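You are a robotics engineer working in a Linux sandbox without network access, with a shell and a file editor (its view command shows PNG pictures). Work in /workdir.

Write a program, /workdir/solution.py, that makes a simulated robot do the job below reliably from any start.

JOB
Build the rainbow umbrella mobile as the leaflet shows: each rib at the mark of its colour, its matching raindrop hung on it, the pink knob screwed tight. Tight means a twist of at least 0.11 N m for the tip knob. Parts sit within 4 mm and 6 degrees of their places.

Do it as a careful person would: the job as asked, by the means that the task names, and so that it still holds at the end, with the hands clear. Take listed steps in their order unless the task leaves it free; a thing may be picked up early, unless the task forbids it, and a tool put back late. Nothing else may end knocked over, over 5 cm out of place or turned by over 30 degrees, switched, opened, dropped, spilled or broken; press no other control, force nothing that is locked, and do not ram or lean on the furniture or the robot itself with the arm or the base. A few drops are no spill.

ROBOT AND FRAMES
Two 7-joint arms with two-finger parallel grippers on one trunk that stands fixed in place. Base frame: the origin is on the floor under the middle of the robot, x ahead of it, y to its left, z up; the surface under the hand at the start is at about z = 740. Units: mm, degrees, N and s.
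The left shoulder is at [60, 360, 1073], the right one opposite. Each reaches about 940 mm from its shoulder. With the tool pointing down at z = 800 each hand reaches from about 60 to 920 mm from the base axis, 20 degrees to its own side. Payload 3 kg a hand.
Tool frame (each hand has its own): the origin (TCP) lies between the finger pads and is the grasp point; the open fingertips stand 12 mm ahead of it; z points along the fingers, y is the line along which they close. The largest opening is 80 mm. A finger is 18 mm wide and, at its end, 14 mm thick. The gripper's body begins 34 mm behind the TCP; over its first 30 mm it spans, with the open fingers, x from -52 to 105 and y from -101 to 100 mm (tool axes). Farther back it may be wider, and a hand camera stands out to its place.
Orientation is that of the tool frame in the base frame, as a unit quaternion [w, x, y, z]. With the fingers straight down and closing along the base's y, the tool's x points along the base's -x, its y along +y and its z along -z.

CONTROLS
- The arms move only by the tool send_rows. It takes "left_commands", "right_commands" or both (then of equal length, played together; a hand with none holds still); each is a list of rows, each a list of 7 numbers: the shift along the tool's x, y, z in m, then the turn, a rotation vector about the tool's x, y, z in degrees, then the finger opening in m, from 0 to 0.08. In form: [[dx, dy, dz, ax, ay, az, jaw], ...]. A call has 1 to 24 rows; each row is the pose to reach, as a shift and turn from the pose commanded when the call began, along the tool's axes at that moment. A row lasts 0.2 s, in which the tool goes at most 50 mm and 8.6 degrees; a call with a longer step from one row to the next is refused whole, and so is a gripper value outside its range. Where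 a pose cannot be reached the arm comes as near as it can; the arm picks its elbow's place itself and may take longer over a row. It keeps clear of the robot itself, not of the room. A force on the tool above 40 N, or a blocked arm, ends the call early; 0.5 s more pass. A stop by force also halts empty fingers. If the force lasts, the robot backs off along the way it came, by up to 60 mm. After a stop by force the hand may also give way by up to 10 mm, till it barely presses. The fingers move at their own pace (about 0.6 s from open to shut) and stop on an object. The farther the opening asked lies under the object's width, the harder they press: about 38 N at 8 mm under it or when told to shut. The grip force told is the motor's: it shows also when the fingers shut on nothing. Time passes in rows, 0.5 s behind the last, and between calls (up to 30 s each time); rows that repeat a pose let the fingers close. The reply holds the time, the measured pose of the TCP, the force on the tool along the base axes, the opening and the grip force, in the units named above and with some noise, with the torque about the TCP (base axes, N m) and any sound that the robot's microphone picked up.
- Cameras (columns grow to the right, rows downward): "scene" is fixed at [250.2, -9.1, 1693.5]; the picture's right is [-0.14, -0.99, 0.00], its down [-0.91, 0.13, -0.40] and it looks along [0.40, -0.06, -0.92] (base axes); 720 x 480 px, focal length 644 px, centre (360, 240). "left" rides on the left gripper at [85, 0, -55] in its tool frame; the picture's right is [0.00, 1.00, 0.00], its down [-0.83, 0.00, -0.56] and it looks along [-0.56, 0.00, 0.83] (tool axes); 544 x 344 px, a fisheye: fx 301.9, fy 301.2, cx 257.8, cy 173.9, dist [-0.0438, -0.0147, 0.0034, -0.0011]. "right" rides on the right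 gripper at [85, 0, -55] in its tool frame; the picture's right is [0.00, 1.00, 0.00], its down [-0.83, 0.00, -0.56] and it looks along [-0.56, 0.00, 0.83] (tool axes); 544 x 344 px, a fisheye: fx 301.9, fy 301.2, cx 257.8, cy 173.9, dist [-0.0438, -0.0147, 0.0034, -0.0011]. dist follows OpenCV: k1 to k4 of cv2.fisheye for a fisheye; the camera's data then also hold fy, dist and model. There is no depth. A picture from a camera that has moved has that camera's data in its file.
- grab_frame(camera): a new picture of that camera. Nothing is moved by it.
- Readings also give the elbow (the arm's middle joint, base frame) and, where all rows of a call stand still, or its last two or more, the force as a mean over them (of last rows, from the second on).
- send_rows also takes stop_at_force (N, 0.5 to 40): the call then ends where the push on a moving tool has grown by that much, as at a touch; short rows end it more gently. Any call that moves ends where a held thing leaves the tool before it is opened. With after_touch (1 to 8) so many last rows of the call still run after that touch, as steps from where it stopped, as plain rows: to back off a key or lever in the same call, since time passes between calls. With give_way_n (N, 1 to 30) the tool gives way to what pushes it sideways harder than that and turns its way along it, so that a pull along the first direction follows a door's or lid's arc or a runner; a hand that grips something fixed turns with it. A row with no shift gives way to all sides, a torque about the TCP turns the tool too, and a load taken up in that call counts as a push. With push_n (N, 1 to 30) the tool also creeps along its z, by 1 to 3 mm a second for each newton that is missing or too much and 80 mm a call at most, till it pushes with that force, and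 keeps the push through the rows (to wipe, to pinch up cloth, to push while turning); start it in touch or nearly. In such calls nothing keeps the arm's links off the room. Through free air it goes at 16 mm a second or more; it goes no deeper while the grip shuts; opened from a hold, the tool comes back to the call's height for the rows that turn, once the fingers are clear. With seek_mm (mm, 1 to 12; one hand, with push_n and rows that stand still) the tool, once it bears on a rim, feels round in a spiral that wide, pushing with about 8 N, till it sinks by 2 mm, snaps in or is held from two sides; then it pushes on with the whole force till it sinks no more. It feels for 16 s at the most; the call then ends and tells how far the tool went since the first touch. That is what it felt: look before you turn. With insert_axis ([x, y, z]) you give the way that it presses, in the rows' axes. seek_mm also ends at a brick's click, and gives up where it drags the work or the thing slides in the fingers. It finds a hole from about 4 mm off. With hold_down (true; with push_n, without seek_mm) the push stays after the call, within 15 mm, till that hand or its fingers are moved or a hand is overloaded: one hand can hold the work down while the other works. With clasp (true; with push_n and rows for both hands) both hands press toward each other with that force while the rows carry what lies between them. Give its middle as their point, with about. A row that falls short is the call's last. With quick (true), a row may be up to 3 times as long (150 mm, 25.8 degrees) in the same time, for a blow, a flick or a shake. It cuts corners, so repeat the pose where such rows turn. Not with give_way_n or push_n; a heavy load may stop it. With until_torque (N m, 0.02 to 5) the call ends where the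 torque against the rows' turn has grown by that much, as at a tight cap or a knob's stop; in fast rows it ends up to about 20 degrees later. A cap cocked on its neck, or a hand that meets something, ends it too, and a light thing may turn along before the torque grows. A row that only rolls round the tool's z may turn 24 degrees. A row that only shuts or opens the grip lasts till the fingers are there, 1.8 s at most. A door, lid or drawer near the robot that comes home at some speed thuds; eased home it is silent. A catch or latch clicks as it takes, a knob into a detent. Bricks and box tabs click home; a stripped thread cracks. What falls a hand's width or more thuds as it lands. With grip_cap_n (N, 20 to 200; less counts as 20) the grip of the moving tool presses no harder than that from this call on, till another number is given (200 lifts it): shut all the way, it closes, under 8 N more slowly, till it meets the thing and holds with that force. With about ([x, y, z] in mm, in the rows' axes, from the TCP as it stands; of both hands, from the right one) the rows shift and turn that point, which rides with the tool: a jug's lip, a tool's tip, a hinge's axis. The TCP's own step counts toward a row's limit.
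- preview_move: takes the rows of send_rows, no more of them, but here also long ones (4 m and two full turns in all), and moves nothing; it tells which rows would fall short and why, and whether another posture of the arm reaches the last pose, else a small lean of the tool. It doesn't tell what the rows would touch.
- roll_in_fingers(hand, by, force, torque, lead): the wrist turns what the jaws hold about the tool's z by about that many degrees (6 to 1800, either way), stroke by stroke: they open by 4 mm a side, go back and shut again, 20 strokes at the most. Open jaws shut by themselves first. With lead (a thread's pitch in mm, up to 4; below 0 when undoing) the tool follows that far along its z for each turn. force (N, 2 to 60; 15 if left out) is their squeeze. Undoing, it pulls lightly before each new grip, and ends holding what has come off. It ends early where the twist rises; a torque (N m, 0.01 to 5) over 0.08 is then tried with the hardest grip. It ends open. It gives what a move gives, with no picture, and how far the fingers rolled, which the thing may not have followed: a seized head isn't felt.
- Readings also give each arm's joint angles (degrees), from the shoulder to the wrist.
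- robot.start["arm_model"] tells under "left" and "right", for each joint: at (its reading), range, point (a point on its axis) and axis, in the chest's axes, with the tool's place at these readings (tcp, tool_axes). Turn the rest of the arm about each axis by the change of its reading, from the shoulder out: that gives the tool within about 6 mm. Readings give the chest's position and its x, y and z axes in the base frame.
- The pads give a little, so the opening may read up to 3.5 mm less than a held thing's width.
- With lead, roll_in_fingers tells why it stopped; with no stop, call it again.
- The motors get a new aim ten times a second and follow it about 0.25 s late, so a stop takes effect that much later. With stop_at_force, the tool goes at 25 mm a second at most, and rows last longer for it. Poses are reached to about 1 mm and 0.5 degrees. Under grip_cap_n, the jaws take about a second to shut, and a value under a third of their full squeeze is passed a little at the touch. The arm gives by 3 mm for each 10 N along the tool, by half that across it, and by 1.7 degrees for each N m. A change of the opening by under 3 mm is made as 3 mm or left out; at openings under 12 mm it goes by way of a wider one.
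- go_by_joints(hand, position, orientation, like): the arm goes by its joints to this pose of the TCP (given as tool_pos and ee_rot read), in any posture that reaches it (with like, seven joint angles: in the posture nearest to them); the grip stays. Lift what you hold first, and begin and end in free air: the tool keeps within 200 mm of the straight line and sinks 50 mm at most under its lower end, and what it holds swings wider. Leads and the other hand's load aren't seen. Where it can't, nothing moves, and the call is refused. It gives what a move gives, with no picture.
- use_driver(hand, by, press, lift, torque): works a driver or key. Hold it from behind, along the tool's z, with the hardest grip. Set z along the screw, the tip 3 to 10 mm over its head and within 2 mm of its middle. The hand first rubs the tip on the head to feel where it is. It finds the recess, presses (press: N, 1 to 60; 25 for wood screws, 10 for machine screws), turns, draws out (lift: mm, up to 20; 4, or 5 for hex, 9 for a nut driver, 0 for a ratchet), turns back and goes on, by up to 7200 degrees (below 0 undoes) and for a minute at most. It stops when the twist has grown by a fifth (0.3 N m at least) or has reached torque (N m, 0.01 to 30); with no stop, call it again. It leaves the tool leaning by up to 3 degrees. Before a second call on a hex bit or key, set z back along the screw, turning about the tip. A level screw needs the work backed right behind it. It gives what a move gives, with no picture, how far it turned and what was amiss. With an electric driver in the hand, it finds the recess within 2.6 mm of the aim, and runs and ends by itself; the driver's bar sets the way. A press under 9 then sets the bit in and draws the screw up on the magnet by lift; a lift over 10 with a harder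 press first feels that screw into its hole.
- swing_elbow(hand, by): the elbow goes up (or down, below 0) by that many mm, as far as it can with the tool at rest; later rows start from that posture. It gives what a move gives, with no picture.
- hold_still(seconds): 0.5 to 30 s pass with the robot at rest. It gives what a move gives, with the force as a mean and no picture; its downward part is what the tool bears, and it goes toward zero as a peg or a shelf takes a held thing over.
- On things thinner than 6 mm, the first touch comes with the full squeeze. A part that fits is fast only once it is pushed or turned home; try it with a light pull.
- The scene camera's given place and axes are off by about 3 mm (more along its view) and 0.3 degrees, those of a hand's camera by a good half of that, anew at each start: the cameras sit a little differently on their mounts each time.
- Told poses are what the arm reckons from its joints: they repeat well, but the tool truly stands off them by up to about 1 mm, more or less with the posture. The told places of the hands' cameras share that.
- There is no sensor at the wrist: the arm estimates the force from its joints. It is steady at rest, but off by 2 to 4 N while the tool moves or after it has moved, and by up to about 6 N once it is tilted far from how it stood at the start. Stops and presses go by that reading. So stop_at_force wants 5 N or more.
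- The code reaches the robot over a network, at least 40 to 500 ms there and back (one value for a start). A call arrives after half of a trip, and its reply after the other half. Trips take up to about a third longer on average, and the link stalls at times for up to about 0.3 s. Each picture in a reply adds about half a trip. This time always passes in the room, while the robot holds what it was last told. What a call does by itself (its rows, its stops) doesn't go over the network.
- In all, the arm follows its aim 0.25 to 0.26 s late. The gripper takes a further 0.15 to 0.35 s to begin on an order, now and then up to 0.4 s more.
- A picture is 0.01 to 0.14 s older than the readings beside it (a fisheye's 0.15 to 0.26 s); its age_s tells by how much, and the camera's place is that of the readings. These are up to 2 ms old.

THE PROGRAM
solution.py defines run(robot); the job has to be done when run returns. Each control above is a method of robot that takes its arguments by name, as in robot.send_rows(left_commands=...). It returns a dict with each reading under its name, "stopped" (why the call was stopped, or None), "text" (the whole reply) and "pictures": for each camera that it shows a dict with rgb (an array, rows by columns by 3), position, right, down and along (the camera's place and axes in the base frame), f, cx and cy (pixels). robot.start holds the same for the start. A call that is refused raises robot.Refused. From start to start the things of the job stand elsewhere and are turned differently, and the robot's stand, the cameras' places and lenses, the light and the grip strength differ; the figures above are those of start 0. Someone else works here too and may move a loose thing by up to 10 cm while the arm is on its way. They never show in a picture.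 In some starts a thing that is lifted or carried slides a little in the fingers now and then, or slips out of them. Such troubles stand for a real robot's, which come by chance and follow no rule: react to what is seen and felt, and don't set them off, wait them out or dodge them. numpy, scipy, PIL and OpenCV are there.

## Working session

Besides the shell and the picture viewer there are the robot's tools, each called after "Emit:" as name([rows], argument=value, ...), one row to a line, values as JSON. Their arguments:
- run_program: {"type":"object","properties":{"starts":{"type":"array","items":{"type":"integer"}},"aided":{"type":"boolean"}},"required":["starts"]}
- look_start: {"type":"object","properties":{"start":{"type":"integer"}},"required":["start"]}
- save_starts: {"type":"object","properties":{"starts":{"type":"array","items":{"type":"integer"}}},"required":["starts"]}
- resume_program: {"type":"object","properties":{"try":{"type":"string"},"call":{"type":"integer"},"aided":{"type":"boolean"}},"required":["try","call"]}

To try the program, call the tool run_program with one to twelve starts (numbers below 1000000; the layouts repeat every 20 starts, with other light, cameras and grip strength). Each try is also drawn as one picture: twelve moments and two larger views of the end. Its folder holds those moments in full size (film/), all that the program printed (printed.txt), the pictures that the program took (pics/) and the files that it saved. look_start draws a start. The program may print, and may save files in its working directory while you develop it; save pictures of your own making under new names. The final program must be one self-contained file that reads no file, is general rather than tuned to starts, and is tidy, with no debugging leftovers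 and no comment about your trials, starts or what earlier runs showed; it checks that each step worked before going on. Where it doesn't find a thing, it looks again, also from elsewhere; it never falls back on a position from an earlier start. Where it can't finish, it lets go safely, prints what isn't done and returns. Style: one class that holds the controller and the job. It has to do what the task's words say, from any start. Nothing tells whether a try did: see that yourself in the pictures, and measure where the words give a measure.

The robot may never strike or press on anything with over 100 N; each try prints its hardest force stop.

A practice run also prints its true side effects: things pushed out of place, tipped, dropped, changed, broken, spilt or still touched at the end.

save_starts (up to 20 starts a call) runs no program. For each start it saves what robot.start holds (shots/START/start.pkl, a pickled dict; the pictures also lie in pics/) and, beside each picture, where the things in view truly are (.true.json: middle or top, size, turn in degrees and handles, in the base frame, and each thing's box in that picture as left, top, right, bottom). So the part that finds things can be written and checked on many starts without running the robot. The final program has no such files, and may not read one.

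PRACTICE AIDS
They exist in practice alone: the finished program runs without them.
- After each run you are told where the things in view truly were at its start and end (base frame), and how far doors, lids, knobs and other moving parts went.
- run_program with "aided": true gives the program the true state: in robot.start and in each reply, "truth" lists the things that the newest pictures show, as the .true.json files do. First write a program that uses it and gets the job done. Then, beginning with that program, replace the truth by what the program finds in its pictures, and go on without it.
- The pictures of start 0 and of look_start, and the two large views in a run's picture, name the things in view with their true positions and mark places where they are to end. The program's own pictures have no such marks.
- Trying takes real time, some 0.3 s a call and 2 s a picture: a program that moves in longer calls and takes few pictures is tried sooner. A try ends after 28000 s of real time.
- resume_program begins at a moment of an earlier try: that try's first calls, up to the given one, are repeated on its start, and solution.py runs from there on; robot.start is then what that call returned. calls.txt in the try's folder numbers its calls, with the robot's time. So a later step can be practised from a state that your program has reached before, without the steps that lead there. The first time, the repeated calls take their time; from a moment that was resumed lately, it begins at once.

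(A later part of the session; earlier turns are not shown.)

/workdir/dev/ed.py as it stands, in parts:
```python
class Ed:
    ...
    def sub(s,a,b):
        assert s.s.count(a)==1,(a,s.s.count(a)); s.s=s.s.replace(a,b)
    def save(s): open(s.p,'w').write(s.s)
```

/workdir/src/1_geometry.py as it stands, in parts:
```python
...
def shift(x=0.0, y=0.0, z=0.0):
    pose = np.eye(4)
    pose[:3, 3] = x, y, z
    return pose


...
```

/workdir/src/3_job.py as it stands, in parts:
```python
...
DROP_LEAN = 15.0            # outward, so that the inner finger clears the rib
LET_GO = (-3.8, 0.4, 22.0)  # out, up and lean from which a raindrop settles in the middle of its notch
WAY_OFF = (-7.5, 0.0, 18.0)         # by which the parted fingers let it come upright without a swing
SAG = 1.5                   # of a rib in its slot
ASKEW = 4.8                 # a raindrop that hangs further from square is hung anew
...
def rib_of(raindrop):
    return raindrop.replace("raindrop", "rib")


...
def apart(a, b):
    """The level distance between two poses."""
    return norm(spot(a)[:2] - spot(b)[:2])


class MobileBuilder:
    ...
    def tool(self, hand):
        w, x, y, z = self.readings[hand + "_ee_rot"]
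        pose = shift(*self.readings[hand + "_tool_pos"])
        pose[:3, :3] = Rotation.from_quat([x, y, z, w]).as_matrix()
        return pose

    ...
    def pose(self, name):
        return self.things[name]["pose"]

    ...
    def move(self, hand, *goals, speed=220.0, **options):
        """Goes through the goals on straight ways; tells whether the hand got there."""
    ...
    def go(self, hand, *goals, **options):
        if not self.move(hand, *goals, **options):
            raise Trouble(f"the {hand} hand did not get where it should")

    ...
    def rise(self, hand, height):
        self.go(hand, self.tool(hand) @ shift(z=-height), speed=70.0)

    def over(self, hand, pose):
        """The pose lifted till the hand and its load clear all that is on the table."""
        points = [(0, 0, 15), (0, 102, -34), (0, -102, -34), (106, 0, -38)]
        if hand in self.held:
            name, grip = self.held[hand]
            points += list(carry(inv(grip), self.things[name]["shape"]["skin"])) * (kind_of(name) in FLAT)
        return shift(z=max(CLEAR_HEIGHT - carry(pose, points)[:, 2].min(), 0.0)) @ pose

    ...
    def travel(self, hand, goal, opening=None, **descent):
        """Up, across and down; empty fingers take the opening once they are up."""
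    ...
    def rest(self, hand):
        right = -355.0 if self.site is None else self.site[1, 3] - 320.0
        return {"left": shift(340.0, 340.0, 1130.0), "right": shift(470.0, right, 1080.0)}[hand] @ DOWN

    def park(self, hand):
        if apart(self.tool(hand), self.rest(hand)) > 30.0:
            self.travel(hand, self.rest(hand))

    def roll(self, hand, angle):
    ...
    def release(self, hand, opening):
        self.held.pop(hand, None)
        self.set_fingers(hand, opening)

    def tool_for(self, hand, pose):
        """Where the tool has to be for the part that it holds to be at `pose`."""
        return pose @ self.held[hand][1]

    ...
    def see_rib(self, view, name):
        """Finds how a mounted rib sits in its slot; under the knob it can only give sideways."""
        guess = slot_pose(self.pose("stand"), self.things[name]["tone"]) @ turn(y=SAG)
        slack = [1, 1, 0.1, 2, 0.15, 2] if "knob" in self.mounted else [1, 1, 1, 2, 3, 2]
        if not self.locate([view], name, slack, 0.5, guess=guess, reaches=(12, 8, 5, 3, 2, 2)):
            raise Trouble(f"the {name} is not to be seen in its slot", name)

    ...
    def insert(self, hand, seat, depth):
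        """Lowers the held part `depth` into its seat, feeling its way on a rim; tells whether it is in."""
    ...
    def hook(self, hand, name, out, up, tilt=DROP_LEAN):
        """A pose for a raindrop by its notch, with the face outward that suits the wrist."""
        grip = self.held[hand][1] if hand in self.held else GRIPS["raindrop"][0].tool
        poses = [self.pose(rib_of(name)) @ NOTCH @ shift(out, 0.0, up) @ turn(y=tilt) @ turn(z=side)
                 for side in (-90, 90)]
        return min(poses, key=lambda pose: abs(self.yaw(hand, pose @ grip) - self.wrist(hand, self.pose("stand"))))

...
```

```bash
cd /workdir && sed -n 740,1130p src/3_job.py; cat dev/x13.py dev/ed.py
```

```text
        if name in ("ring", "knob"):
            self.set_pose(name, upright(self.pose(name), TABLE))

    def free_place(self, name):
        """A place for a round part beyond the raindrops' rack, away from the other one."""
        other = self.pose("ring" if name == "knob" else "knob")
        places = [shift(x, -125.0, -RACK_HEIGHT) @ upright(self.pose("raindrop rack"), TABLE + RACK_HEIGHT)
                  for x in (-60.0, 60.0)]
        return max(places, key=lambda place: min(apart(place, other), 100.0))

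    def move_stand(self, goal):
        """Carries the stand just above the table."""
        hand = self.pick("stand", [hand for hand in HANDS if hand not in self.held], goal)
        self.go(hand, shift(z=7.0) @ self.tool(hand), speed=25.0)
        self.move(hand, self.tool_for(hand, shift(z=7.0) @ goal), speed=25.0, stop_at_force=10.0)
        self.go(hand, shift(z=-7.5) @ self.tool(hand), speed=15.0)
        self.release(hand, self.width(hand) + 24.0)
        self.rise(hand, 60.0)
        self.see_stand(self.look(hand))

    def stand_error(self):
        """The turn that the stand lacks for the left wrist to reach all slots; None if it stands well."""
        stand = self.pose("stand")
        error = (self.wrist("left", self.site) - bearing(stand[:3, 0])) % SECTOR - SECTOR / 2
        error *= len(self.mounted) < 8
        return None if apart(stand, self.site) < 18.0 and abs(error) < 9.0 else error

    def set_stand(self, _=None):
        self.search("stand")
        for _ in range(3):
            if self.stand_error() is None:
                return
            self.move_stand(self.site @ turn(z=bearing(self.pose("stand")[:3, 0]) + self.stand_error()))
        raise Trouble("the stand does not get to its place")

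    def pick_for_stand(self, name):
        """Gets a part into a hand and the stand back to its place; gives the hand."""
        if name in self.racked:
            self.set_stand()
        hand = self.pick(name)
        self.set_stand()
        self.park(OTHER[hand])
        return hand

    def face(self, hand, place):
        """Turns the stand, where need be, so that the hand can bring its part to `place()` on it."""
        stand, tool = self.pose("stand"), self.tool_for(hand, place())
        for steps in (0, 1, -1, 2, -2, 3, -3) * (hand != FITTER[kind_of(self.held[hand][0])]):
            goal = stand @ turn(z=steps * SECTOR)
            if self.strain(hand, goal @ inv(stand) @ tool) < 0.93:
                if steps:
                    self.move_stand(goal)
                    self.park(OTHER[hand])
                return

    def clear_site(self, name):
        """Sets the ring or the knob aside where it would end under the ribs or in the stand's way."""
        start = spot(self.pose("stand"))
        way = [shift(*(start + part * (spot(self.site) - start))) for part in np.linspace(0, 1, 9)]
        if self.holder(name) or apart(self.pose(name), self.site) < ELBOW_ROOM \
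                or min(apart(self.pose(name), pose) for pose in way) < 92.0:
            hand = self.pick(name, ["right"])
            self.set_down(hand, shift(*spot(self.free_place(name))[:2], self.vacated[hand][2, 3])
                          @ turn(z=90.0) @ DOWN)

    # -------------------------------------------------------------- what is in the hand

    def check_grip(self, hand, view, play):
        """Tells whether the held part sits in the fingers as it did, a flat one to within `play`."""
        name, tool = self.held[hand][0], self.tool(hand)
        if name in ("ring", "knob"):
            item = {**self.things[name], "shape": hole_shape() if name == "ring" else SHAPES[name]}
            motion, share, _ = fit([view], [item], [4, 1, 0.2, 0.2, 6 if name == "knob" else 0.2, 0.1],
                                   reaches=(12, 8, 4, 2, 2), frame=tool)
            step = untwist(inv(tool) @ motion @ tool)
            return share > 0.3 and abs(step[0]) < (5.5 if name == "ring" else 3.0) and abs(step[4]) < 5.0
        step = far_end_shift(view, self.things[name])
        return step is not None and norm(step) < play and abs(self.width(hand) - self.squeezed[hand]) < 0.5

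    def trim_grip(self, hand, view):
        """Corrects where a flat part is thought to sit in the fingers by its far end."""
        name = self.held[hand][0]
        step = far_end_shift(view, self.things[name]) if kind_of(name) in FLAT else None
        if step is not None:
            self.set_pose(name, shift(*step) @ self.pose(name))
            self.hold(hand, name)

    def gauge(self, hand):
        """Shows a flat part that has slid in the fingers to the other hand's camera."""
        name, other, side = self.held[hand][0], OTHER[hand], SIDE[hand]
        station = shift(self.site[0, 3], self.site[1, 3] + 120.0 * side, 1020.0)
        self.park(other)
        self.travel(hand, station @ DOWN)
        self.travel(other, station @ shift(-15.0, -165.0 * side, 75.0) @ turn(z=90.0 * side) @ turn(y=-34) @ DOWN)
        view, tool = self.look(other), self.tool(hand)
        self.park(other)
        matches = [self.match([view], [name], [8, 0.8, 8, 0.3, 15, 0.3], tool @ turn(y=angle) @ inv(self.held[hand][1]),
                              frame=tool, reaches=(12, 8, 5, 3, 2)) for angle in range(-40, 41, 10)]
        pose, share, _ = max(matches, key=lambda match: match[2])
        if share < 0.55:
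            raise Trouble(f"the {name} is not to be made out in the fingers")
        self.set_pose(name, pose)
        self.hold(hand, name)
        self.trim_grip(hand, self.look(hand))

    def bring(self, hand, way, rib=None):
        """Brings the held part down along the poses `way()`, which move with the stand or a rib."""
        name = self.held[hand][0]
        for play in (1.4, 1.6, 2.0, 2.5):
            self.travel(hand, self.over(hand, self.tool_for(hand, way()[0])))
            high = self.look(hand)
            self.see_stand(high)
            if self.stand_error() is not None:
                raise Trouble("the stand has been moved")
            if self.check_grip(hand, high, play + 1.0):
                if rib:
                    self.see_rib(high, rib)
                self.go(hand, *(self.tool_for(hand, pose) for pose in way()))
                low = self.look(hand)
                if rib:
                    self.see_rib(low, rib)
                else:
                    self.see_stand(low)
                if self.check_grip(hand, low, play):
                    self.trim_grip(hand, low)
                    return
            if name in ("ring", "knob"):
                break
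            self.gauge(hand)
        raise Trouble(f"the {name} slid in the fingers")

    def insert(self, hand, seat, depth):
        """Lowers the held part `depth` into its seat, feeling its way on a rim; tells whether it is in."""
        name, enough = self.held[hand][0], seat[2, 3] + depth / 2
        self.settle(hand, shift(z=depth + 5.0) @ seat)
        self.slide(hand, shift(z=-2.0) @ seat, speed=6.0, stop_at_force=7.0)
        if self.pose(name)[2, 3] > enough:
            self.send(hand, [self.tool(hand)] * 4, push_n=10.0, seek_mm=4.0,
                      insert_axis=(-self.tool(hand)[2, :3]).tolist())
        return self.pose(name)[2, 3] <= enough

    def is_fast(self, hand):
        """Tries the held part with a light pull."""
        before = self.tool(hand)
        fast = not self.move(hand, shift(z=9.0) @ before, speed=6.0, stop_at_force=6.0)
        if fast:
            self.go(hand, before, speed=6.0)
        return fast

    # -------------------------------------------------------------- the leaflet's steps

    def between_ribs(self, hand, height):
        """The tool over the hub, with its camera looking between two ribs."""
        stand = upright(self.pose("stand"), HUB_TOP + height)
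        return stand @ turn(z=round((self.wrist(hand, stand) - bearing(stand[:3, 0])) / SECTOR) * SECTOR) @ DOWN

    def on_axis(self, hand, height):
        """The pose for a held round part over the hub."""
        tool = self.between_ribs(hand, height)
        return upright(tool, tool[2, 3]) @ turn(z=-bearing(self.held[hand][1][:3, 0]))

    def mount_rib(self, name):
        def slot():
            return slot_pose(self.pose("stand"), self.things[name]["tone"])

        hand = self.pick_for_stand(name)
        self.face(hand, slot)
        self.bring(hand, lambda: [slot() @ shift(12.0, 7.0, 40.0)])
        if not self.insert(hand, slot(), TAB_DEPTH):
            raise Trouble(f"the {name} did not go in")
        self.release(hand, 16.0)
        self.rise(hand, 60.0)
        self.go(hand, self.tool(hand) @ shift(y=-45.0))
        view = self.look(hand)
        self.see_stand(view)
        self.see_rib(view, name)
        self.mounted.append(name)

    def on_stud(self, name):
        """Whether the ring or the knob is on the stud already, as after a step that was cut short."""
        self.search(name)
        return not self.holder(name) and apart(self.pose(name), self.pose("stand")) < 4.0

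    def put_ring(self, name):
        if not self.on_stud(name):
            hand = self.pick_for_stand(name)
            self.bring(hand, lambda: [self.on_axis(hand, STUD_TOP + 25.0)])
            if not self.insert(hand, self.on_axis(hand, RING_SEAT), STUD_TOP - RING_SEAT):
                raise Trouble("the ring did not go over the stud")
            self.release(hand, 50.0)
            self.rise(hand, 50.0)
            view = self.look(hand)
            self.see_stand(view)
            if not self.locate([view], name, [1, 1, 1, 2, 2, 0.1], 0.2, guess=self.pose("stand") @ shift(z=RING_SEAT)):
                raise Trouble("the ring does not lie on the ribs", name)
        self.mounted.append(name)

    def start_knob(self, name):
        if not self.on_stud(name):
            hand = self.pick_for_stand(name)
            self.bring(hand, lambda: [self.on_axis(hand, STUD_TOP + 25.0)])
            if not (self.insert(hand, self.on_axis(hand, STUD_TOP - 3.0), 3.0) or self.is_fast(hand)):
                raise Trouble("the knob did not take on the stud")
            del self.held[hand]
            self.call("roll_in_fingers", hand=hand, by=360, force=15.0, lead=PITCH)
            self.see_knob(hand)
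        self.mounted.append(name)

    def see_knob(self, hand):
        """Lets go of the knob and looks at it; gives how far the stand has turned along."""
        before, height = self.pose("stand"), self.pose("knob")[2, 3] - HUB_TOP
        self.set_fingers(hand, 42.0)
        self.rise(hand, 45.0)
        self.roll(hand, SIDE[hand] * (self.readings[hand + "_joint angles"][6] - WRIST_MIDDLE))
        self.straighten(hand)
        self.go(hand, self.between_ribs(hand, KNOB_SEAT + 62.0))
        view = self.look(hand)
        self.see_stand(view)
        if not self.locate([view], "knob", [1, 1, 3, 0.5, 0.5, 0.1], 0.25, reaches=(10, 6, 4, 2, 2),
                           guess=self.pose("stand") @ shift(z=height)):
            raise Trouble("the knob is not on the stud", "knob")
        return -untwist(inv(before) @ self.pose("stand"))[5]

    def tighten_knob(self, name):
        """Runs the knob home, then turns on till the whole stand turns along, which takes well over TIGHT."""
        hand, home = min(HANDS, key=lambda hand: apart(self.tool(hand), self.site)), False
        for _ in range(10):
            grip = self.between_ribs(hand, KNOB_SEAT + (16.5 if home else 18.0))
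            if apart(self.tool(hand), grip) > 8.0:
                self.travel(hand, shift(z=45.0) @ grip)
            self.opening[hand] = 42.0
            self.go(hand, shift(z=45.0) @ grip)
            self.go(hand, grip, **GENTLY)
            if home:
                self.set_fingers(hand, 0.0)
                self.roll(hand, 60.0)
                if self.see_knob(hand) > 20.0 and self.pose(name)[2, 3] < HUB_TOP + KNOB_SEAT + 2.5:
                    return
                home = False
            else:
                reply = self.call("roll_in_fingers", hand=hand, by=720, force=15.0, torque=2 * TIGHT, lead=PITCH)
                home = abs(self.see_knob(hand)) > 15.0 or reply["stopped"]
        raise Trouble("the knob does not get tight")

    def hook(self, hand, name, out, up, tilt=DROP_LEAN):
        """A pose for a raindrop by its notch, with the face outward that suits the wrist."""
        grip = self.held[hand][1] if hand in self.held else GRIPS["raindrop"][0].tool
        poses = [self.pose(rib_of(name)) @ NOTCH @ shift(out, 0.0, up) @ turn(y=tilt) @ turn(z=side)
                 for side in (-90, 90)]
        return min(poses, key=lambda pose: abs(self.yaw(hand, pose @ grip) - self.wrist(hand, self.pose("stand"))))

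    def off_notch(self, name):
        return spot(inv(self.pose(rib_of(name)) @ NOTCH) @ self.pose(name))

    def askew(self, name):
        """The angle by which a hanging raindrop is not square to its rib's slot."""
        pose = inv(slot_pose(self.pose("stand"), self.things[name]["tone"])) @ self.pose(name)
        return min(norm(untwist(pose @ turn(z=side))[3:]) for side in (-90, 90))

    def thread(self, name):
        """Brings a raindrop's hole over the hook's tip and into the notch; gives the hand that holds it."""
        hand, rib = self.pick_for_stand(name), rib_of(name)
        self.face(hand, lambda: self.hook(hand, name, 24.0, 4.0))
        self.bring(hand, lambda: [self.hook(hand, name, 32.0, 12.0, 0.0), self.hook(hand, name, 24.0, 4.0)], rib)
        self.settle(hand, self.hook(hand, name, 19.0, 3.8))
        way = [shift(*(spot(self.hook(hand, name, *point)) - spot(self.pose(name)))) @ self.tool(hand)
               for point in ((13.0, 3.8), (10.0, 7.5), (0.0, 7.0))]
        self.move(hand, *way, speed=7.0, stop_at_force=7.0)
        view = self.look(hand)
        matches = [self.match([view], [rib], [2, 0.5, 0.3, 0.2, 0.2, 0.5], self.pose(rib) @ shift(x=-pushed),
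                              reaches=(8, 5, 3, 2)) for pushed in (0, 3, 6, 9, 12)]
        pose, share, _ = max(matches, key=lambda match: match[2])
        self.set_pose(rib, pose)
        if share < 0.35 or abs(self.off_notch(name)[0]) > 2.5:
            self.go(hand, shift(*self.pose(rib)[:3, 0] * 28.0) @ self.tool(hand), speed=12.0)
            raise Trouble(f"the {name} did not go over its hook")
        return hand

    def take_hanging(self, name):
        """Grips a raindrop on its hook, drawing its tip away from the rib; gives the hand that holds it."""
        hand, grip = FITTER["raindrop"], GRIPS["raindrop"][0].tool
        self.park(OTHER[hand])
        self.travel(hand, self.hook(hand, name, 0.0, 0.0) @ grip @ shift(z=-40.0), 16.0)
        view = self.look(hand)
        self.see_stand(view)
        self.see_rib(view, rib_of(name))
        if not self.locate([view], name, [2, 2, 2, 5, 5, 5]):
            raise Trouble(f"the {name} does not hang on its rib", name)
        out = self.off_notch(name)[0]
        self.go(hand, self.hook(hand, name, out - 6.0, 10.0) @ grip, **GENTLY)
        self.set_fingers(hand, 12.0)
        self.move(hand, self.hook(hand, name, out, 0.0) @ grip, speed=12.0, stop_at_force=8.0)
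        self.set_pose(name, self.tool(hand) @ inv(grip))
        self.shut_on(hand, name, GRIPS["raindrop"][0])
        self.slide(hand, self.hook(hand, name, 0.0, 3.0), speed=8.0, stop_at_force=7.0)
        return hand

    def hang_raindrop(self, name):
        self.search("stand")
        self.search(name)
        on_hook = not self.holder(name) and norm(self.off_notch(name)) < 7.0
        hand = self.take_hanging(name) if on_hook else self.thread(name)
        hanging = self.hook(hand, name, 0.0, 0.0)
        self.move(hand, self.tool_for(hand, self.hook(hand, name, *LET_GO)), speed=8.0, stop_at_force=7.0)
        self.release(hand, 12.0)
        self.go(hand, shift(*self.pose(rib_of(name))[:3, :3] @ WAY_OFF) @ self.tool(hand), speed=8.0)
        self.opening[hand] = 22.0
        self.rise(hand, 25.0)
        if not self.locate([self.look(hand)], name, [2, 2, 2, 5, 5, 5], guess=upright(hanging, hanging[2, 3])):
            raise Trouble(f"the {name} does not hang on its rib", name)
        if self.askew(name) > ASKEW:
            raise Trouble(f"the {name} hangs askew")
        self.mounted.append(name)

    def inspect(self, _):
        """Looks the mobile over from all sides and hangs anew the raindrops that have been disturbed."""
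        views = self.views_round(self.pose("stand"))
        self.see_stand(views[0])
        amiss = [name for name in RAINDROPS
                 if not self.locate(views, name, [2, 2, 2, 5, 5, 5], 0.5) or self.askew(name) > ASKEW + 1.0]
        if amiss:
            self.mounted = [name for name in self.mounted if name not in amiss]
            self.stage(self.hang_raindrop, list(amiss))
            raise Trouble(f"not in place: {', '.join(amiss)}")

    def leave(self, _):
        """Sets down what is still held and takes the hands away."""
        for hand in sorted(HANDS, key=lambda hand: hand in self.held):
            if hand in self.held:
                self.set_down(hand, self.vacated[hand])
            self.park(hand)

    # -------------------------------------------------------------- the whole

    def recover(self):
        """Gets the hands clear after a step that did not work."""
        for hand in HANDS:
            if self.holder("stand") == hand:
                self.lost.add(self.held.pop(hand)[0])
            if self.over(hand, self.tool(hand))[2, 3] > self.tool(hand)[2, 3] + 3.0:
                if hand not in self.held:
                    self.set_fingers(hand, min(self.width(hand) + 8.0, 80.0))
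                self.move(hand, self.tool(hand) @ shift(z=-30.0), speed=40.0)
                self.move(hand, self.over(hand, self.tool(hand)), speed=60.0)

    def attempt(self, step, name):
        """Does a step, anew where it goes wrong; tells whether it worked."""
        for _ in range(TRIES):
            try:
                if self.troubled:
                    self.recover()
                self.troubled = False
                step(name)
                return True
            except (Trouble, self.robot.Refused) as trouble:
                print(f"{name}: {trouble}")
                self.troubled = True
                self.lost.update({getattr(trouble, "missing", None)} - {None})
                if isinstance(trouble, Blocked):
                    break
        return False

    def stage(self, step, names):
        """Does a step for each name, putting off those that can't be done yet; strikes out those done."""
        while names:
            for name in names:
                if self.attempt(step, name):
                    names.remove(name)
                    break
                if self.held:
                    return False
            else:
                return False
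        return True

    def run(self):
        stages = [(self.survey, ["table"]), (self.clear_site, ["knob", "ring"]),
                  (self.set_stand, ["stand"]), (self.mount_rib, list(RIBS)),
                  (self.put_ring, ["ring"]), (self.start_knob, ["knob"]), (self.tighten_knob, ["knob"]),
                  (self.hang_raindrop, list(RAINDROPS)), (self.inspect, ["mobile"])]
        all(self.stage(step, names) for step, names in stages)
        self.attempt(self.leave, "hands")
        for step, names in stages:
            if names:
                print(f"not done: {step.__name__.replace('_', ' ')} ({', '.join(names)})")


def run(robot):
    MobileBuilder(robot).run()

# release variants, several per raindrop
VARIANTS = {'G': ((-3.8, -0.6, 22), (-7.5, 0, 18)), 'B': ((-3.8, 0.0, 22), None), 'C': ((-5.3, -0.6, 22), None),
            'D': ((-3.0, -0.5, 19), None), 'H': ((-3.8, -0.3, 22), (-4.0, 0, 6)), 'O': ((-0.8, -0.7, 15), None)}
def _hang(self, name):
    self.search("stand"); self.search(name)
    if not hasattr(self, 'todo'): self.todo = {}; self.k = int(abs(self.robot.start['left_tool_pos'][0]))
    keys = list(VARIANTS)
    if name not in self.todo: self.k += 1; self.todo[name] = [keys[(self.k + i) % len(keys)] for i in range(len(keys))]
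    while self.todo[name]:
        on_hook = not self.holder(name) and norm(self.off_notch(name)) < 7.0
        hand = self.take_hanging(name) if on_hook else self.thread(name)
        key = self.todo[name].pop(0); let_go, way = VARIANTS[key]; rib = rib_of(name)
        hanging = self.hook(hand, name, 0.0, 0.0)
        self.move(hand, self.tool_for(hand, self.hook(hand, name, *let_go)), speed=8.0, stop_at_force=7.0)
        self.release(hand, 12.0)
        if way: self.go(hand, shift(*self.pose(rib)[:3, :3] @ way) @ self.tool(hand), speed=8.0)
        self.opening[hand] = 22.0
        self.rise(hand, 40.0 - (way[2] * 0.8 if way else 0))
        v = self.look(hand); r0 = self.pose(rib)
        pr, s1, _ = self.match([v], [rib], [2, 0.5, 0.3, 0.2, 0.2, 0.5], reaches=(8, 5, 3, 2))
        if not self.locate([v], name, [2, 2, 2, 5, 5, 5], guess=upright(hanging, hanging[2, 3])):
            raise Trouble(f"the {name} does not hang on its rib", name)
        slot = slot_pose(self.pose('stand'), self.things[name]['tone'])
        def rot(p): return min((untwist(inv(slot) @ p @ turn(z=s))[3:] for s in (-90, 90)), key=norm)
        p2, s2, _ = self.match([v], [name], [2, 2, 1, 0.3, 2, 5], upright(self.pose(name), hanging[2, 3]))
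        log('VAR', key, name.split()[0], int(on_hook), *np.round([*untwist(inv(r0) @ pr)[:2], *rot(self.pose(name)), *spot(inv(pr @ NOTCH) @ self.pose(name)), *rot(p2), *spot(inv(pr @ NOTCH) @ p2), s2], 2))
    self.mounted.append(name)
MobileBuilder.hang_raindrop = _hang
_hang.__name__ = 'hang_raindrop'
MobileBuilder.inspect = lambda self, _: None
class Ed:
    def __init__(s,p): s.p=p; s.s=open(p).read()
    def rep(s,a,b,new):
        i=s.s.index(a); j=s.s.index(b,i) if b else len(s.s); s.s=s.s[:i]+new+s.s[j:]
    def sub(s,a,b):
        assert s.s.count(a)==1,(a,s.s.count(a)); s.s=s.s.replace(a,b)
    def save(s): open(s.p,'w').write(s.s)
```

```bash
cd /workdir && python3 - <<'E'
import sys; sys.path.insert(0,'dev')
from ed import Ed
e=Ed('src/3_job.py')
e.sub('''LET_GO = (-3.8, 0.4, 22.0)  # out, up and lean from which a raindrop settles in the middle of its notch
WAY_OFF = (-7.5, 0.0, 18.0)         # by which the parted fingers let it come upright without a swing
''','''LET_GO = (-4.8, -0.2, 23.0)         # out, up and lean from which a raindrop swings square in its notch
WAY_OFF = (19.6, 34.2, 8.0)         # the same for the parted fingers, clear of that swing
''')
e.sub('''        hanging = self.hook(hand, name, 0.0, 0.0)
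        self.move(hand, self.tool_for(hand, self.hook(hand, name, *LET_GO)), speed=8.0, stop_at_force=7.0)
        self.release(hand, 12.0)
        self.go(hand, shift(*self.pose(rib_of(name))[:3, :3] @ WAY_OFF) @ self.tool(hand), speed=8.0)
        self.opening[hand] = 22.0
        self.rise(hand, 25.0)
''','''        hanging, clear = self.hook(hand, name, 0.0, 0.0), self.tool_for(hand, self.hook(hand, name, *WAY_OFF))
        self.move(hand, self.tool_for(hand, self.hook(hand, name, *LET_GO)), speed=8.0, stop_at_force=7.0)
        self.release(hand, 12.0)
        self.opening[hand] = 22.0
        self.go(hand, clear, speed=70.0)
''')
e.sub('''        if apart(self.tool(hand), self.rest(hand)) > 30.0:
            self.travel(hand, self.rest(hand))
''','''        """Takes a hand aside; it draws back last, which keeps the elbow in."""
        if apart(self.tool(hand), self.rest(hand)) > 30.0:
            self.travel(hand, self.over(hand, shift(150.0, 0.0, -70.0) @ self.rest(hand)))
            self.travel(hand, self.rest(hand))
''')
e.sub('slack = [1, 1, 0.1, 2, 0.15, 2] if','slack = [1, 1, 0.1, 0.2, 0.15, 2] if')
e.save()
E
cat dev/elb.py dev/ask.py; awk 'length>120' src/*.py; dev/mk.sh
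```

```text
import pickle,sys,glob,numpy as np
for run in sorted(sum((glob.glob('runs/'+a+'*') for a in sys.argv[1:]),[])):
    try: rec=pickle.load(open(run+'/rec.pkl','rb'))
    except Exception: continue
    out=''
    for h,s in (('right',-1),('left',1)):
        E=[(s*r[2][h+'_elbow'][1],k,r[2][h+'_elbow'],r[2][h+'_joint angles'][:3],r[2][h+'_tool_pos']) for k,r in enumerate(rec) if h+'_elbow' in r[2] and k]
        m=max(E,key=lambda e:(e[0],-e[1])); out+=f' | {h[0]} #{m[1]} e{np.round(m[2]).astype(int)} j{np.round(m[3]).astype(int)} p{np.round(m[4]).astype(int)}'
    print(run[5:],out)
"""components of the askew angle after each release: tilt out (about the drop's x), swing (about y), yaw; rib's yaw and roll in its slot"""
import sys,glob; sys.path.insert(0,'dev')
from off import *
import pickle
for run in sorted(glob.glob('runs/'+sys.argv[1]+'*')):
    try: st=pickle.load(open(run+'/states.pkl','rb'))
    except Exception: continue
    L=open(run+'/log.txt').read().split('\n'); last=0; out=[]
    for l in L:
        if l.startswith('===== inspect'): break
        if l.startswith('#'): last=int(l.split()[0][1:])
        if l.startswith('ASKEW'):
            nm=' '.join(l.split()[1:3]); T=st[last]['things']
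            slot=slot_pose(T['stand']['pose'],T[nm]['tone']); p=inv(slot)@T[nm]['pose']
            r=min((untwist(p@turn(z=s))[3:] for s in (-90,90)),key=norm)
            rb=untwist(inv(slot)@T[rib_of(nm)]['pose'])
            print(run[-3:],nm[:3],'dir %4.0f'%bearing(slot[:3,0]),'rot',r,'rib',rb[3:],'off',spot(inv(T[rib_of(nm)]['pose']@NOTCH)@T[nm]['pose']))
```

Emit:
run_program(starts=[703,709,705,707,702,712,704,714])

```text
start 703: the program ran to its end; ended at 752 s after 416 calls; force stops 0; side effects: none; picture: runs/044_start703/film.png
truly, at the start (base frame, mm): mobile stand middle [729.0, -33.0, 824.0], turned 63.0 degrees; umbrella rib middle [545.0, 183.0, 779.0], turned 90.0 degrees; raindrop pendant middle [650.0, -287.0, 784.0], turned -90.0 degrees; umbrella rib middle [650.0, 183.0, 779.0], turned 90.0 degrees; raindrop pendant middle [714.0, -287.0, 784.0], turned -90.0 degrees; umbrella rib middle [755.0, 183.0, 779.0], turned 90.0 degrees; raindrop pendant middle [554.0, -223.0, 784.0], turned -90.0 degrees; umbrella rib middle [615.0, 183.0, 779.0], turned 90.0 degrees; raindrop pendant middle [618.0, -223.0, 784.0], turned -90.0 degrees; umbrella rib middle [720.0, 183.0, 779.0], turned 90.0 degrees; raindrop pendant middle [682.0, -223.0, 784.0], turned -90.0 degrees; umbrella rib middle [580.0, 183.0, 779.0], turned 90.0 degrees; raindrop pendant middle [746.0, -223.0, 784.0], turned -90.0 degrees; umbrella rib middle [685.0, 183.0, 779.0], turned 90.0 degrees; raindrop pendant middle [586.0, -287.0, 784.0], turned -90.0 degrees; crown ring middle [520.0, 54.0, 746.0], turned -22.0 degrees
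truly, at the end (base frame, mm): mobile stand middle [561.0, -36.0, 824.0], turned 78.0 degrees; umbrella rib middle [545.0, 183.0, 779.0], turned 90.0 degrees; raindrop pendant middle [650.0, -287.0, 784.0], turned -90.0 degrees; umbrella rib middle [650.0, 183.0, 779.0], turned 90.0 degrees; raindrop pendant middle [714.0, -287.0, 784.0], turned -90.0 degrees; umbrella rib middle [755.0, 183.0, 779.0], turned 90.0 degrees; raindrop pendant middle [554.0, -223.0, 784.0], turned -90.0 degrees; umbrella rib middle [615.0, 183.0, 779.0], turned 90.0 degrees; raindrop pendant middle [618.0, -223.0, 784.0], turned -90.0 degrees; umbrella rib middle [720.0, 183.0, 779.0], turned 90.0 degrees; raindrop pendant middle [682.0, -223.0, 784.0], turned -90.0 degrees; umbrella rib middle [580.0, 183.0, 779.0], turned 90.0 degrees; raindrop pendant middle [746.0, -223.0, 784.0], turned -90.0 degrees; umbrella rib middle [685.0, 183.0, 779.0], turned 90.0 degrees; raindrop pendant middle [586.0, -287.0, 784.0], turned -90.0 degrees; crown ring middle [710.0, -379.0, 746.0], turned -20.0 degrees
red rib: the red rib slid in the fingers
red rib: the red rib slid in the fingers
red rib: the red rib slid in the fingers
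red rib: the red rib slid in the fingers
red rib: the red rib slid in the fingers
red rib: the red rib slid in the fingers
red rib: the red rib slid in the fingers
red rib: the red rib slid in the fingers
not done: mount rib (red rib, orange rib, yellow rib, green rib, teal rib, blue rib, purple rib)
not done: put ring (ring)
not done: start knob (knob)
not done: tighten knob (knob)
not done: hang raindrop (red raindrop, orange raindrop, yellow raindrop, green raindrop, teal raindrop, blue raindrop, purple raindrop)
not done: inspect (mobile)

start 709: the program ran to its end; ended at 962 s after 510 calls; force stops 0; side effects: none; picture: runs/044_start709/film.png
truly, at the start (base frame, mm): mobile stand middle [647.0, -72.0, 824.0], turned 136.0 degrees; umbrella rib middle [545.0, 183.0, 779.0], turned 90.0 degrees; raindrop pendant middle [650.0, -287.0, 784.0], turned -90.0 degrees; umbrella rib middle [650.0, 183.0, 779.0], turned 90.0 degrees; raindrop pendant middle [714.0, -287.0, 784.0], turned -90.0 degrees; umbrella rib middle [755.0, 183.0, 779.0], turned 90.0 degrees; raindrop pendant middle [554.0, -223.0, 784.0], turned -90.0 degrees; umbrella rib middle [615.0, 183.0, 779.0], turned 90.0 degrees; raindrop pendant middle [618.0, -223.0, 784.0], turned -90.0 degrees; umbrella rib middle [720.0, 183.0, 779.0], turned 90.0 degrees; raindrop pendant middle [682.0, -223.0, 784.0], turned -90.0 degrees; umbrella rib middle [580.0, 183.0, 779.0], turned 90.0 degrees; raindrop pendant middle [746.0, -223.0, 784.0], turned -90.0 degrees; umbrella rib middle [685.0, 183.0, 779.0], turned 90.0 degrees; raindrop pendant middle [586.0, -287.0, 784.0], turned -90.0 degrees; crown ring middle [797.0, 49.0, 746.0], turned -55.0 degrees
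truly, at the end (base frame, mm): mobile stand middle [651.0, -87.0, 824.0], turned 129.0 degrees; umbrella rib middle [625.0, -143.0, 849.0], turned -115.0 degrees; raindrop pendant middle [650.0, -287.0, 784.0], turned -90.0 degrees; umbrella rib middle [679.0, -143.0, 849.0], turned -64.0 degrees; raindrop pendant middle [714.0, -287.0, 784.0], turned -90.0 degrees; umbrella rib middle [712.0, -100.0, 849.0], turned -12.0 degrees; raindrop pendant middle [554.0, -223.0, 784.0], turned -90.0 degrees; umbrella rib middle [700.0, -48.0, 849.0], turned 39.0 degrees; raindrop pendant middle [618.0, -223.0, 784.0], turned -90.0 degrees; umbrella rib middle [651.0, -24.0, 849.0], turned 90.0 degrees; raindrop pendant middle [682.0, -223.0, 784.0], turned -90.0 degrees; umbrella rib middle [602.0, -48.0, 849.0], turned 142.0 degrees; raindrop pendant middle [746.0, -223.0, 784.0], turned -90.0 degrees; umbrella rib middle [590.0, -101.0, 849.0], turned -167.0 degrees; raindrop pendant middle [586.0, -287.0, 784.0], turned -90.0 degrees; crown ring middle [651.0, -87.0, 893.0], turned 175.0 degrees
knob: the knob is not on the stud
knob: the knob was not found
knob: the stand was in the way of the knob
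knob: the knob is not to be seen
knob: the knob is not to be seen
knob: the knob was not found
knob: the knob is not to be seen
knob: the knob is not to be seen
not done: start knob (knob)
not done: tighten knob (knob)
not done: hang raindrop (red raindrop, orange raindrop, yellow raindrop, green raindrop, teal raindrop, blue raindrop, purple raindrop)
not done: inspect (mobile)

start 705: the program ran to its end; ended at 884 s after 414 calls; force stops 0; side effects: none; picture: runs/044_start705/film.png
truly, at the start (base frame, mm): mobile stand middle [622.0, -4.0, 824.0], turned -161.0 degrees; umbrella rib middle [495.0, 183.0, 779.0], turned 90.0 degrees; raindrop pendant middle [600.0, -287.0, 784.0], turned -90.0 degrees; umbrella rib middle [600.0, 183.0, 779.0], turned 90.0 degrees; raindrop pendant middle [664.0, -287.0, 784.0], turned -90.0 degrees; umbrella rib middle [705.0, 183.0, 779.0], turned 90.0 degrees; raindrop pendant middle [504.0, -223.0, 784.0], turned -90.0 degrees; umbrella rib middle [565.0, 183.0, 779.0], turned 90.0 degrees; raindrop pendant middle [568.0, -223.0, 784.0], turned -90.0 degrees; umbrella rib middle [670.0, 183.0, 779.0], turned 90.0 degrees; raindrop pendant middle [632.0, -223.0, 784.0], turned -90.0 degrees; umbrella rib middle [530.0, 183.0, 779.0], turned 90.0 degrees; raindrop pendant middle [696.0, -223.0, 784.0], turned -90.0 degrees; umbrella rib middle [635.0, 183.0, 779.0], turned 90.0 degrees; raindrop pendant middle [536.0, -287.0, 784.0], turned -90.0 degrees; crown ring middle [760.0, 34.0, 746.0], turned 20.0 degrees
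truly, at the end (base frame, mm): mobile stand middle [553.0, -37.0, 824.0], turned -66.0 degrees; umbrella rib middle [593.0, 11.0, 850.0], turned 51.0 degrees; raindrop pendant middle [619.0, 43.0, 821.0], turned -39.0 degrees; umbrella rib middle [541.0, 24.0, 850.0], turned 102.0 degrees; raindrop pendant middle [532.0, 63.0, 821.0], turned -165.0 degrees; umbrella rib middle [498.0, -9.0, 850.0], turned 152.0 degrees; raindrop pendant middle [462.0, 10.0, 821.0], turned -116.0 degrees; umbrella rib middle [497.0, -63.0, 849.0], turned -156.0 degrees; raindrop pendant middle [459.0, -80.0, 821.0], turned -66.0 degrees; umbrella rib middle [539.0, -97.0, 850.0], turned -103.0 degrees; raindrop pendant middle [529.0, -138.0, 821.0], turned -13.0 degrees; umbrella rib middle [591.0, -86.0, 850.0], turned -53.0 degrees; raindrop pendant middle [617.0, -120.0, 821.0], turned -145.0 degrees; umbrella rib middle [615.0, -39.0, 849.0], turned -2.0 degrees; raindrop pendant middle [657.0, -40.0, 821.0], turned -92.0 degrees; crown ring middle [554.0, -37.0, 892.0], turned -3.0 degrees
blue raindrop: the blue raindrop hangs askew

start 707: the program ran to its end; ended at 932 s after 440 calls; force stops 0; side effects: none; picture: runs/044_start707/film.png
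truly, at the start (base frame, mm): mobile stand middle [665.0, -96.0, 824.0], turned 156.0 degrees; umbrella rib middle [595.0, 133.0, 779.0], turned 90.0 degrees; raindrop pendant middle [700.0, -337.0, 784.0], turned -90.0 degrees; umbrella rib middle [700.0, 133.0, 779.0], turned 90.0 degrees; raindrop pendant middle [764.0, -337.0, 784.0], turned -90.0 degrees; umbrella rib middle [805.0, 133.0, 779.0], turned 90.0 degrees; raindrop pendant middle [604.0, -273.0, 784.0], turned -90.0 degrees; umbrella rib middle [665.0, 133.0, 779.0], turned 90.0 degrees; raindrop pendant middle [668.0, -273.0, 784.0], turned -90.0 degrees; umbrella rib middle [770.0, 133.0, 779.0], turned 90.0 degrees; raindrop pendant middle [732.0, -273.0, 784.0], turned -90.0 degrees; umbrella rib middle [630.0, 133.0, 779.0], turned 90.0 degrees; raindrop pendant middle [796.0, -273.0, 784.0], turned -90.0 degrees; umbrella rib middle [735.0, 133.0, 779.0], turned 90.0 degrees; raindrop pendant middle [636.0, -337.0, 784.0], turned -90.0 degrees; crown ring middle [538.0, -11.0, 746.0], turned 65.0 degrees
truly, at the end (base frame, mm): mobile stand middle [594.0, -93.0, 824.0], turned -122.0 degrees; umbrella rib middle [655.0, -100.0, 850.0], turned -6.0 degrees; raindrop pendant middle [697.0, -104.0, 821.0], turned -96.0 degrees; umbrella rib middle [637.0, -49.0, 850.0], turned 46.0 degrees; raindrop pendant middle [667.0, -19.0, 821.0], turned -46.0 degrees; umbrella rib middle [586.0, -32.0, 850.0], turned 97.0 degrees; raindrop pendant middle [581.0, 9.0, 821.0], turned -172.0 degrees; umbrella rib middle [541.0, -61.0, 850.0], turned 148.0 degrees; raindrop pendant middle [506.0, -39.0, 821.0], turned -121.0 degrees; umbrella rib middle [535.0, -114.0, 850.0], turned -160.0 degrees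; raindrop pendant middle [497.0, -128.0, 821.0], turned -69.0 degrees; umbrella rib middle [574.0, -152.0, 849.0], turned -109.0 degrees; raindrop pendant middle [560.0, -192.0, 821.0], turned -22.0 degrees; umbrella rib middle [627.0, -145.0, 849.0], turned -57.0 degrees; raindrop pendant middle [650.0, -180.0, 821.0], turned -149.0 degrees; crown ring middle [594.0, -93.0, 892.0], turned 136.0 degrees

start 702: the program ran to its end; ended at 996 s after 453 calls; force stops 0; side effects: none; picture: runs/044_start702/film.png
truly, at the start (base frame, mm): mobile stand middle [694.0, -203.0, 824.0], turned -7.0 degrees; umbrella rib middle [545.0, 83.0, 779.0], turned 90.0 degrees; raindrop pendant middle [650.0, -387.0, 784.0], turned -90.0 degrees; umbrella rib middle [650.0, 83.0, 779.0], turned 90.0 degrees; raindrop pendant middle [714.0, -387.0, 784.0], turned -90.0 degrees; umbrella rib middle [755.0, 83.0, 779.0], turned 90.0 degrees; raindrop pendant middle [554.0, -323.0, 784.0], turned -90.0 degrees; umbrella rib middle [615.0, 83.0, 779.0], turned 90.0 degrees; raindrop pendant middle [618.0, -323.0, 784.0], turned -90.0 degrees; umbrella rib middle [720.0, 83.0, 779.0], turned 90.0 degrees; raindrop pendant middle [682.0, -323.0, 784.0], turned -90.0 degrees; umbrella rib middle [580.0, 83.0, 779.0], turned 90.0 degrees; raindrop pendant middle [746.0, -323.0, 784.0], turned -90.0 degrees; umbrella rib middle [685.0, 83.0, 779.0], turned 90.0 degrees; raindrop pendant middle [586.0, -387.0, 784.0], turned -90.0 degrees; crown ring middle [623.0, -30.0, 746.0], turned -62.0 degrees
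truly, at the end (base frame, mm): mobile stand middle [588.0, -135.0, 824.0], turned -115.0 degrees; umbrella rib middle [650.0, -134.0, 850.0], turned 2.0 degrees; raindrop pendant middle [691.0, -132.0, 821.0], turned -89.0 degrees; umbrella rib middle [626.0, -86.0, 850.0], turned 52.0 degrees; raindrop pendant middle [651.0, -53.0, 821.0], turned -38.0 degrees; umbrella rib middle [573.0, -75.0, 850.0], turned 104.0 degrees; raindrop pendant middle [563.0, -34.0, 821.0], turned -167.0 degrees; umbrella rib middle [531.0, -109.0, 850.0], turned 156.0 degrees; raindrop pendant middle [493.0, -93.0, 821.0], turned -112.0 degrees; umbrella rib middle [532.0, -162.0, 850.0], turned -153.0 degrees; raindrop pendant middle [496.0, -181.0, 821.0], turned -59.0 degrees; umbrella rib middle [574.0, -195.0, 850.0], turned -103.0 degrees; raindrop pendant middle [565.0, -236.0, 821.0], turned 167.0 degrees; umbrella rib middle [628.0, -182.0, 849.0], turned -50.0 degrees; raindrop pendant middle [654.0, -215.0, 821.0], turned -143.0 degrees; crown ring middle [588.0, -135.0, 892.0], turned -123.0 degrees

start 712: the program ran to its end; ended at 1145 s after 471 calls; force stops 0; side effects: none; picture: runs/044_start712/film.png
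truly, at the start (base frame, mm): mobile stand middle [712.0, -132.0, 824.0], turned 129.0 degrees; umbrella rib middle [545.0, 133.0, 779.0], turned 90.0 degrees; raindrop pendant middle [650.0, -337.0, 784.0], turned -90.0 degrees; umbrella rib middle [650.0, 133.0, 779.0], turned 90.0 degrees; raindrop pendant middle [714.0, -337.0, 784.0], turned -90.0 degrees; umbrella rib middle [755.0, 133.0, 779.0], turned 90.0 degrees; raindrop pendant middle [554.0, -273.0, 784.0], turned -90.0 degrees; umbrella rib middle [615.0, 133.0, 779.0], turned 90.0 degrees; raindrop pendant middle [618.0, -273.0, 784.0], turned -90.0 degrees; umbrella rib middle [720.0, 133.0, 779.0], turned 90.0 degrees; raindrop pendant middle [682.0, -273.0, 784.0], turned -90.0 degrees; umbrella rib middle [580.0, 133.0, 779.0], turned 90.0 degrees; raindrop pendant middle [746.0, -273.0, 784.0], turned -90.0 degrees; umbrella rib middle [685.0, 133.0, 779.0], turned 90.0 degrees; raindrop pendant middle [586.0, -337.0, 784.0], turned -90.0 degrees; crown ring middle [687.0, 16.0, 746.0], turned 177.0 degrees
truly, at the end (base frame, mm): mobile stand middle [600.0, -95.0, 824.0], turned 15.0 degrees; umbrella rib middle [560.0, -48.0, 850.0], turned 131.0 degrees; raindrop pendant middle [532.0, -16.0, 821.0], turned -136.0 degrees; umbrella rib middle [538.0, -97.0, 850.0], turned -178.0 degrees; raindrop pendant middle [497.0, -98.0, 821.0], turned -88.0 degrees; umbrella rib middle [562.0, -144.0, 850.0], turned -128.0 degrees; raindrop pendant middle [537.0, -177.0, 821.0], turned -38.0 degrees; umbrella rib middle [616.0, -155.0, 849.0], turned -75.0 degrees; raindrop pendant middle [626.0, -195.0, 821.0], turned -163.0 degrees; umbrella rib middle [657.0, -119.0, 850.0], turned -23.0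 degrees; raindrop pendant middle [696.0, -136.0, 821.0], turned -114.0 degrees; umbrella rib middle [655.0, -67.0, 850.0], turned 27.0 degrees; raindrop pendant middle [693.0, -48.0, 821.0], turned -63.0 degrees; umbrella rib middle [611.0, -34.0, 849.0], turned 80.0 degrees; raindrop pendant middle [618.0, 6.0, 821.0], turned 173.0 degrees; crown ring middle [599.0, -95.0, 892.0], turned -173.0 degrees
yellow raindrop: the yellow raindrop hangs askew

start 704: the program ran to its end; ended at 937 s after 452 calls; force stops 0; side effects: none; picture: runs/044_start704/film.png
truly, at the start (base frame, mm): mobile stand middle [531.0, -134.0, 824.0], turned -175.0 degrees; umbrella rib middle [445.0, 133.0, 779.0], turned 90.0 degrees; raindrop pendant middle [550.0, -337.0, 784.0], turned -90.0 degrees; umbrella rib middle [550.0, 133.0, 779.0], turned 90.0 degrees; raindrop pendant middle [614.0, -337.0, 784.0], turned -90.0 degrees; umbrella rib middle [655.0, 133.0, 779.0], turned 90.0 degrees; raindrop pendant middle [454.0, -273.0, 784.0], turned -90.0 degrees; umbrella rib middle [515.0, 133.0, 779.0], turned 90.0 degrees; raindrop pendant middle [518.0, -273.0, 784.0], turned -90.0 degrees; umbrella rib middle [620.0, 133.0, 779.0], turned 90.0 degrees; raindrop pendant middle [582.0, -273.0, 784.0], turned -90.0 degrees; umbrella rib middle [480.0, 133.0, 779.0], turned 90.0 degrees; raindrop pendant middle [646.0, -273.0, 784.0], turned -90.0 degrees; umbrella rib middle [585.0, 133.0, 779.0], turned 90.0 degrees; raindrop pendant middle [486.0, -337.0, 784.0], turned -90.0 degrees; crown ring middle [412.0, 1.0, 746.0], turned -65.0 degrees
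truly, at the end (base frame, mm): mobile stand middle [500.0, -93.0, 824.0], turned 115.0 degrees; umbrella rib middle [461.0, -142.0, 850.0], turned -129.0 degrees; raindrop pendant middle [435.0, -174.0, 821.0], turned -37.0 degrees; umbrella rib middle [514.0, -154.0, 850.0], turned -77.0 degrees; raindrop pendant middle [523.0, -195.0, 821.0], turned -167.0 degrees; umbrella rib middle [556.0, -121.0, 850.0], turned -26.0 degrees; raindrop pendant middle [593.0, -139.0, 821.0], turned -118.0 degrees; umbrella rib middle [556.0, -66.0, 850.0], turned 27.0 degrees; raindrop pendant middle [591.0, -47.0, 821.0], turned -64.0 degrees; umbrella rib middle [514.0, -33.0, 850.0], turned 77.0 degrees; raindrop pendant middle [524.0, 8.0, 821.0], turned -15.0 degrees; umbrella rib middle [462.0, -44.0, 850.0], turned 128.0 degrees; raindrop pendant middle [437.0, -12.0, 821.0], turned -143.0 degrees; umbrella rib middle [438.0, -93.0, 849.0], turned 180.0 degrees; raindrop pendant middle [397.0, -93.0, 821.0], turned -89.0 degrees; crown ring middle [500.0, -94.0, 892.0], turned -104.0 degrees

start 714: the program ran to its end; ended at 889 s after 408 calls; force stops 0; side effects: none; picture: runs/044_start714/film.png
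truly, at the start (base frame, mm): mobile stand middle [689.0, -94.0, 824.0], turned -5.0 degrees; umbrella rib middle [545.0, 83.0, 779.0], turned 90.0 degrees; raindrop pendant middle [650.0, -387.0, 784.0], turned -90.0 degrees; umbrella rib middle [650.0, 83.0, 779.0], turned 90.0 degrees; raindrop pendant middle [714.0, -387.0, 784.0], turned -90.0 degrees; umbrella rib middle [755.0, 83.0, 779.0], turned 90.0 degrees; raindrop pendant middle [554.0, -323.0, 784.0], turned -90.0 degrees; umbrella rib middle [615.0, 83.0, 779.0], turned 90.0 degrees; raindrop pendant middle [618.0, -323.0, 784.0], turned -90.0 degrees; umbrella rib middle [720.0, 83.0, 779.0], turned 90.0 degrees; raindrop pendant middle [682.0, -323.0, 784.0], turned -90.0 degrees; umbrella rib middle [580.0, 83.0, 779.0], turned 90.0 degrees; raindrop pendant middle [746.0, -323.0, 784.0], turned -90.0 degrees; umbrella rib middle [685.0, 83.0, 779.0], turned 90.0 degrees; raindrop pendant middle [586.0, -387.0, 784.0], turned -90.0 degrees; crown ring middle [802.0, -105.0, 746.0], turned 159.0 degrees
truly, at the end (base frame, mm): mobile stand middle [599.0, -140.0, 824.0], turned 4.0 degrees; umbrella rib middle [568.0, -85.0, 850.0], turned 119.0 degrees; raindrop pendant middle [548.0, -50.0, 821.0], turned -149.0 degrees; umbrella rib middle [537.0, -130.0, 850.0], turned 171.0 degrees; raindrop pendant middle [496.0, -124.0, 821.0], turned -97.0 degrees; umbrella rib middle [553.0, -182.0, 850.0], turned -137.0 degrees; raindrop pendant middle [523.0, -211.0, 821.0], turned -44.0 degrees; umbrella rib middle [603.0, -201.0, 849.0], turned -86.0 degrees; raindrop pendant middle [606.0, -243.0, 821.0], turned -175.0 degrees; umbrella rib middle [650.0, -175.0, 850.0], turned -35.0 degrees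; raindrop pendant middle [684.0, -199.0, 821.0], turned -125.0 degrees; umbrella rib middle [658.0, -121.0, 850.0], turned 18.0 degrees; raindrop pendant middle [698.0, -108.0, 821.0], turned -72.0 degrees; umbrella rib middle [622.0, -82.0, 850.0], turned 69.0 degrees; raindrop pendant middle [636.0, -43.0, 821.0], turned -19.0 degrees; crown ring middle [598.0, -140.0, 892.0], turned -102.0 degrees
```

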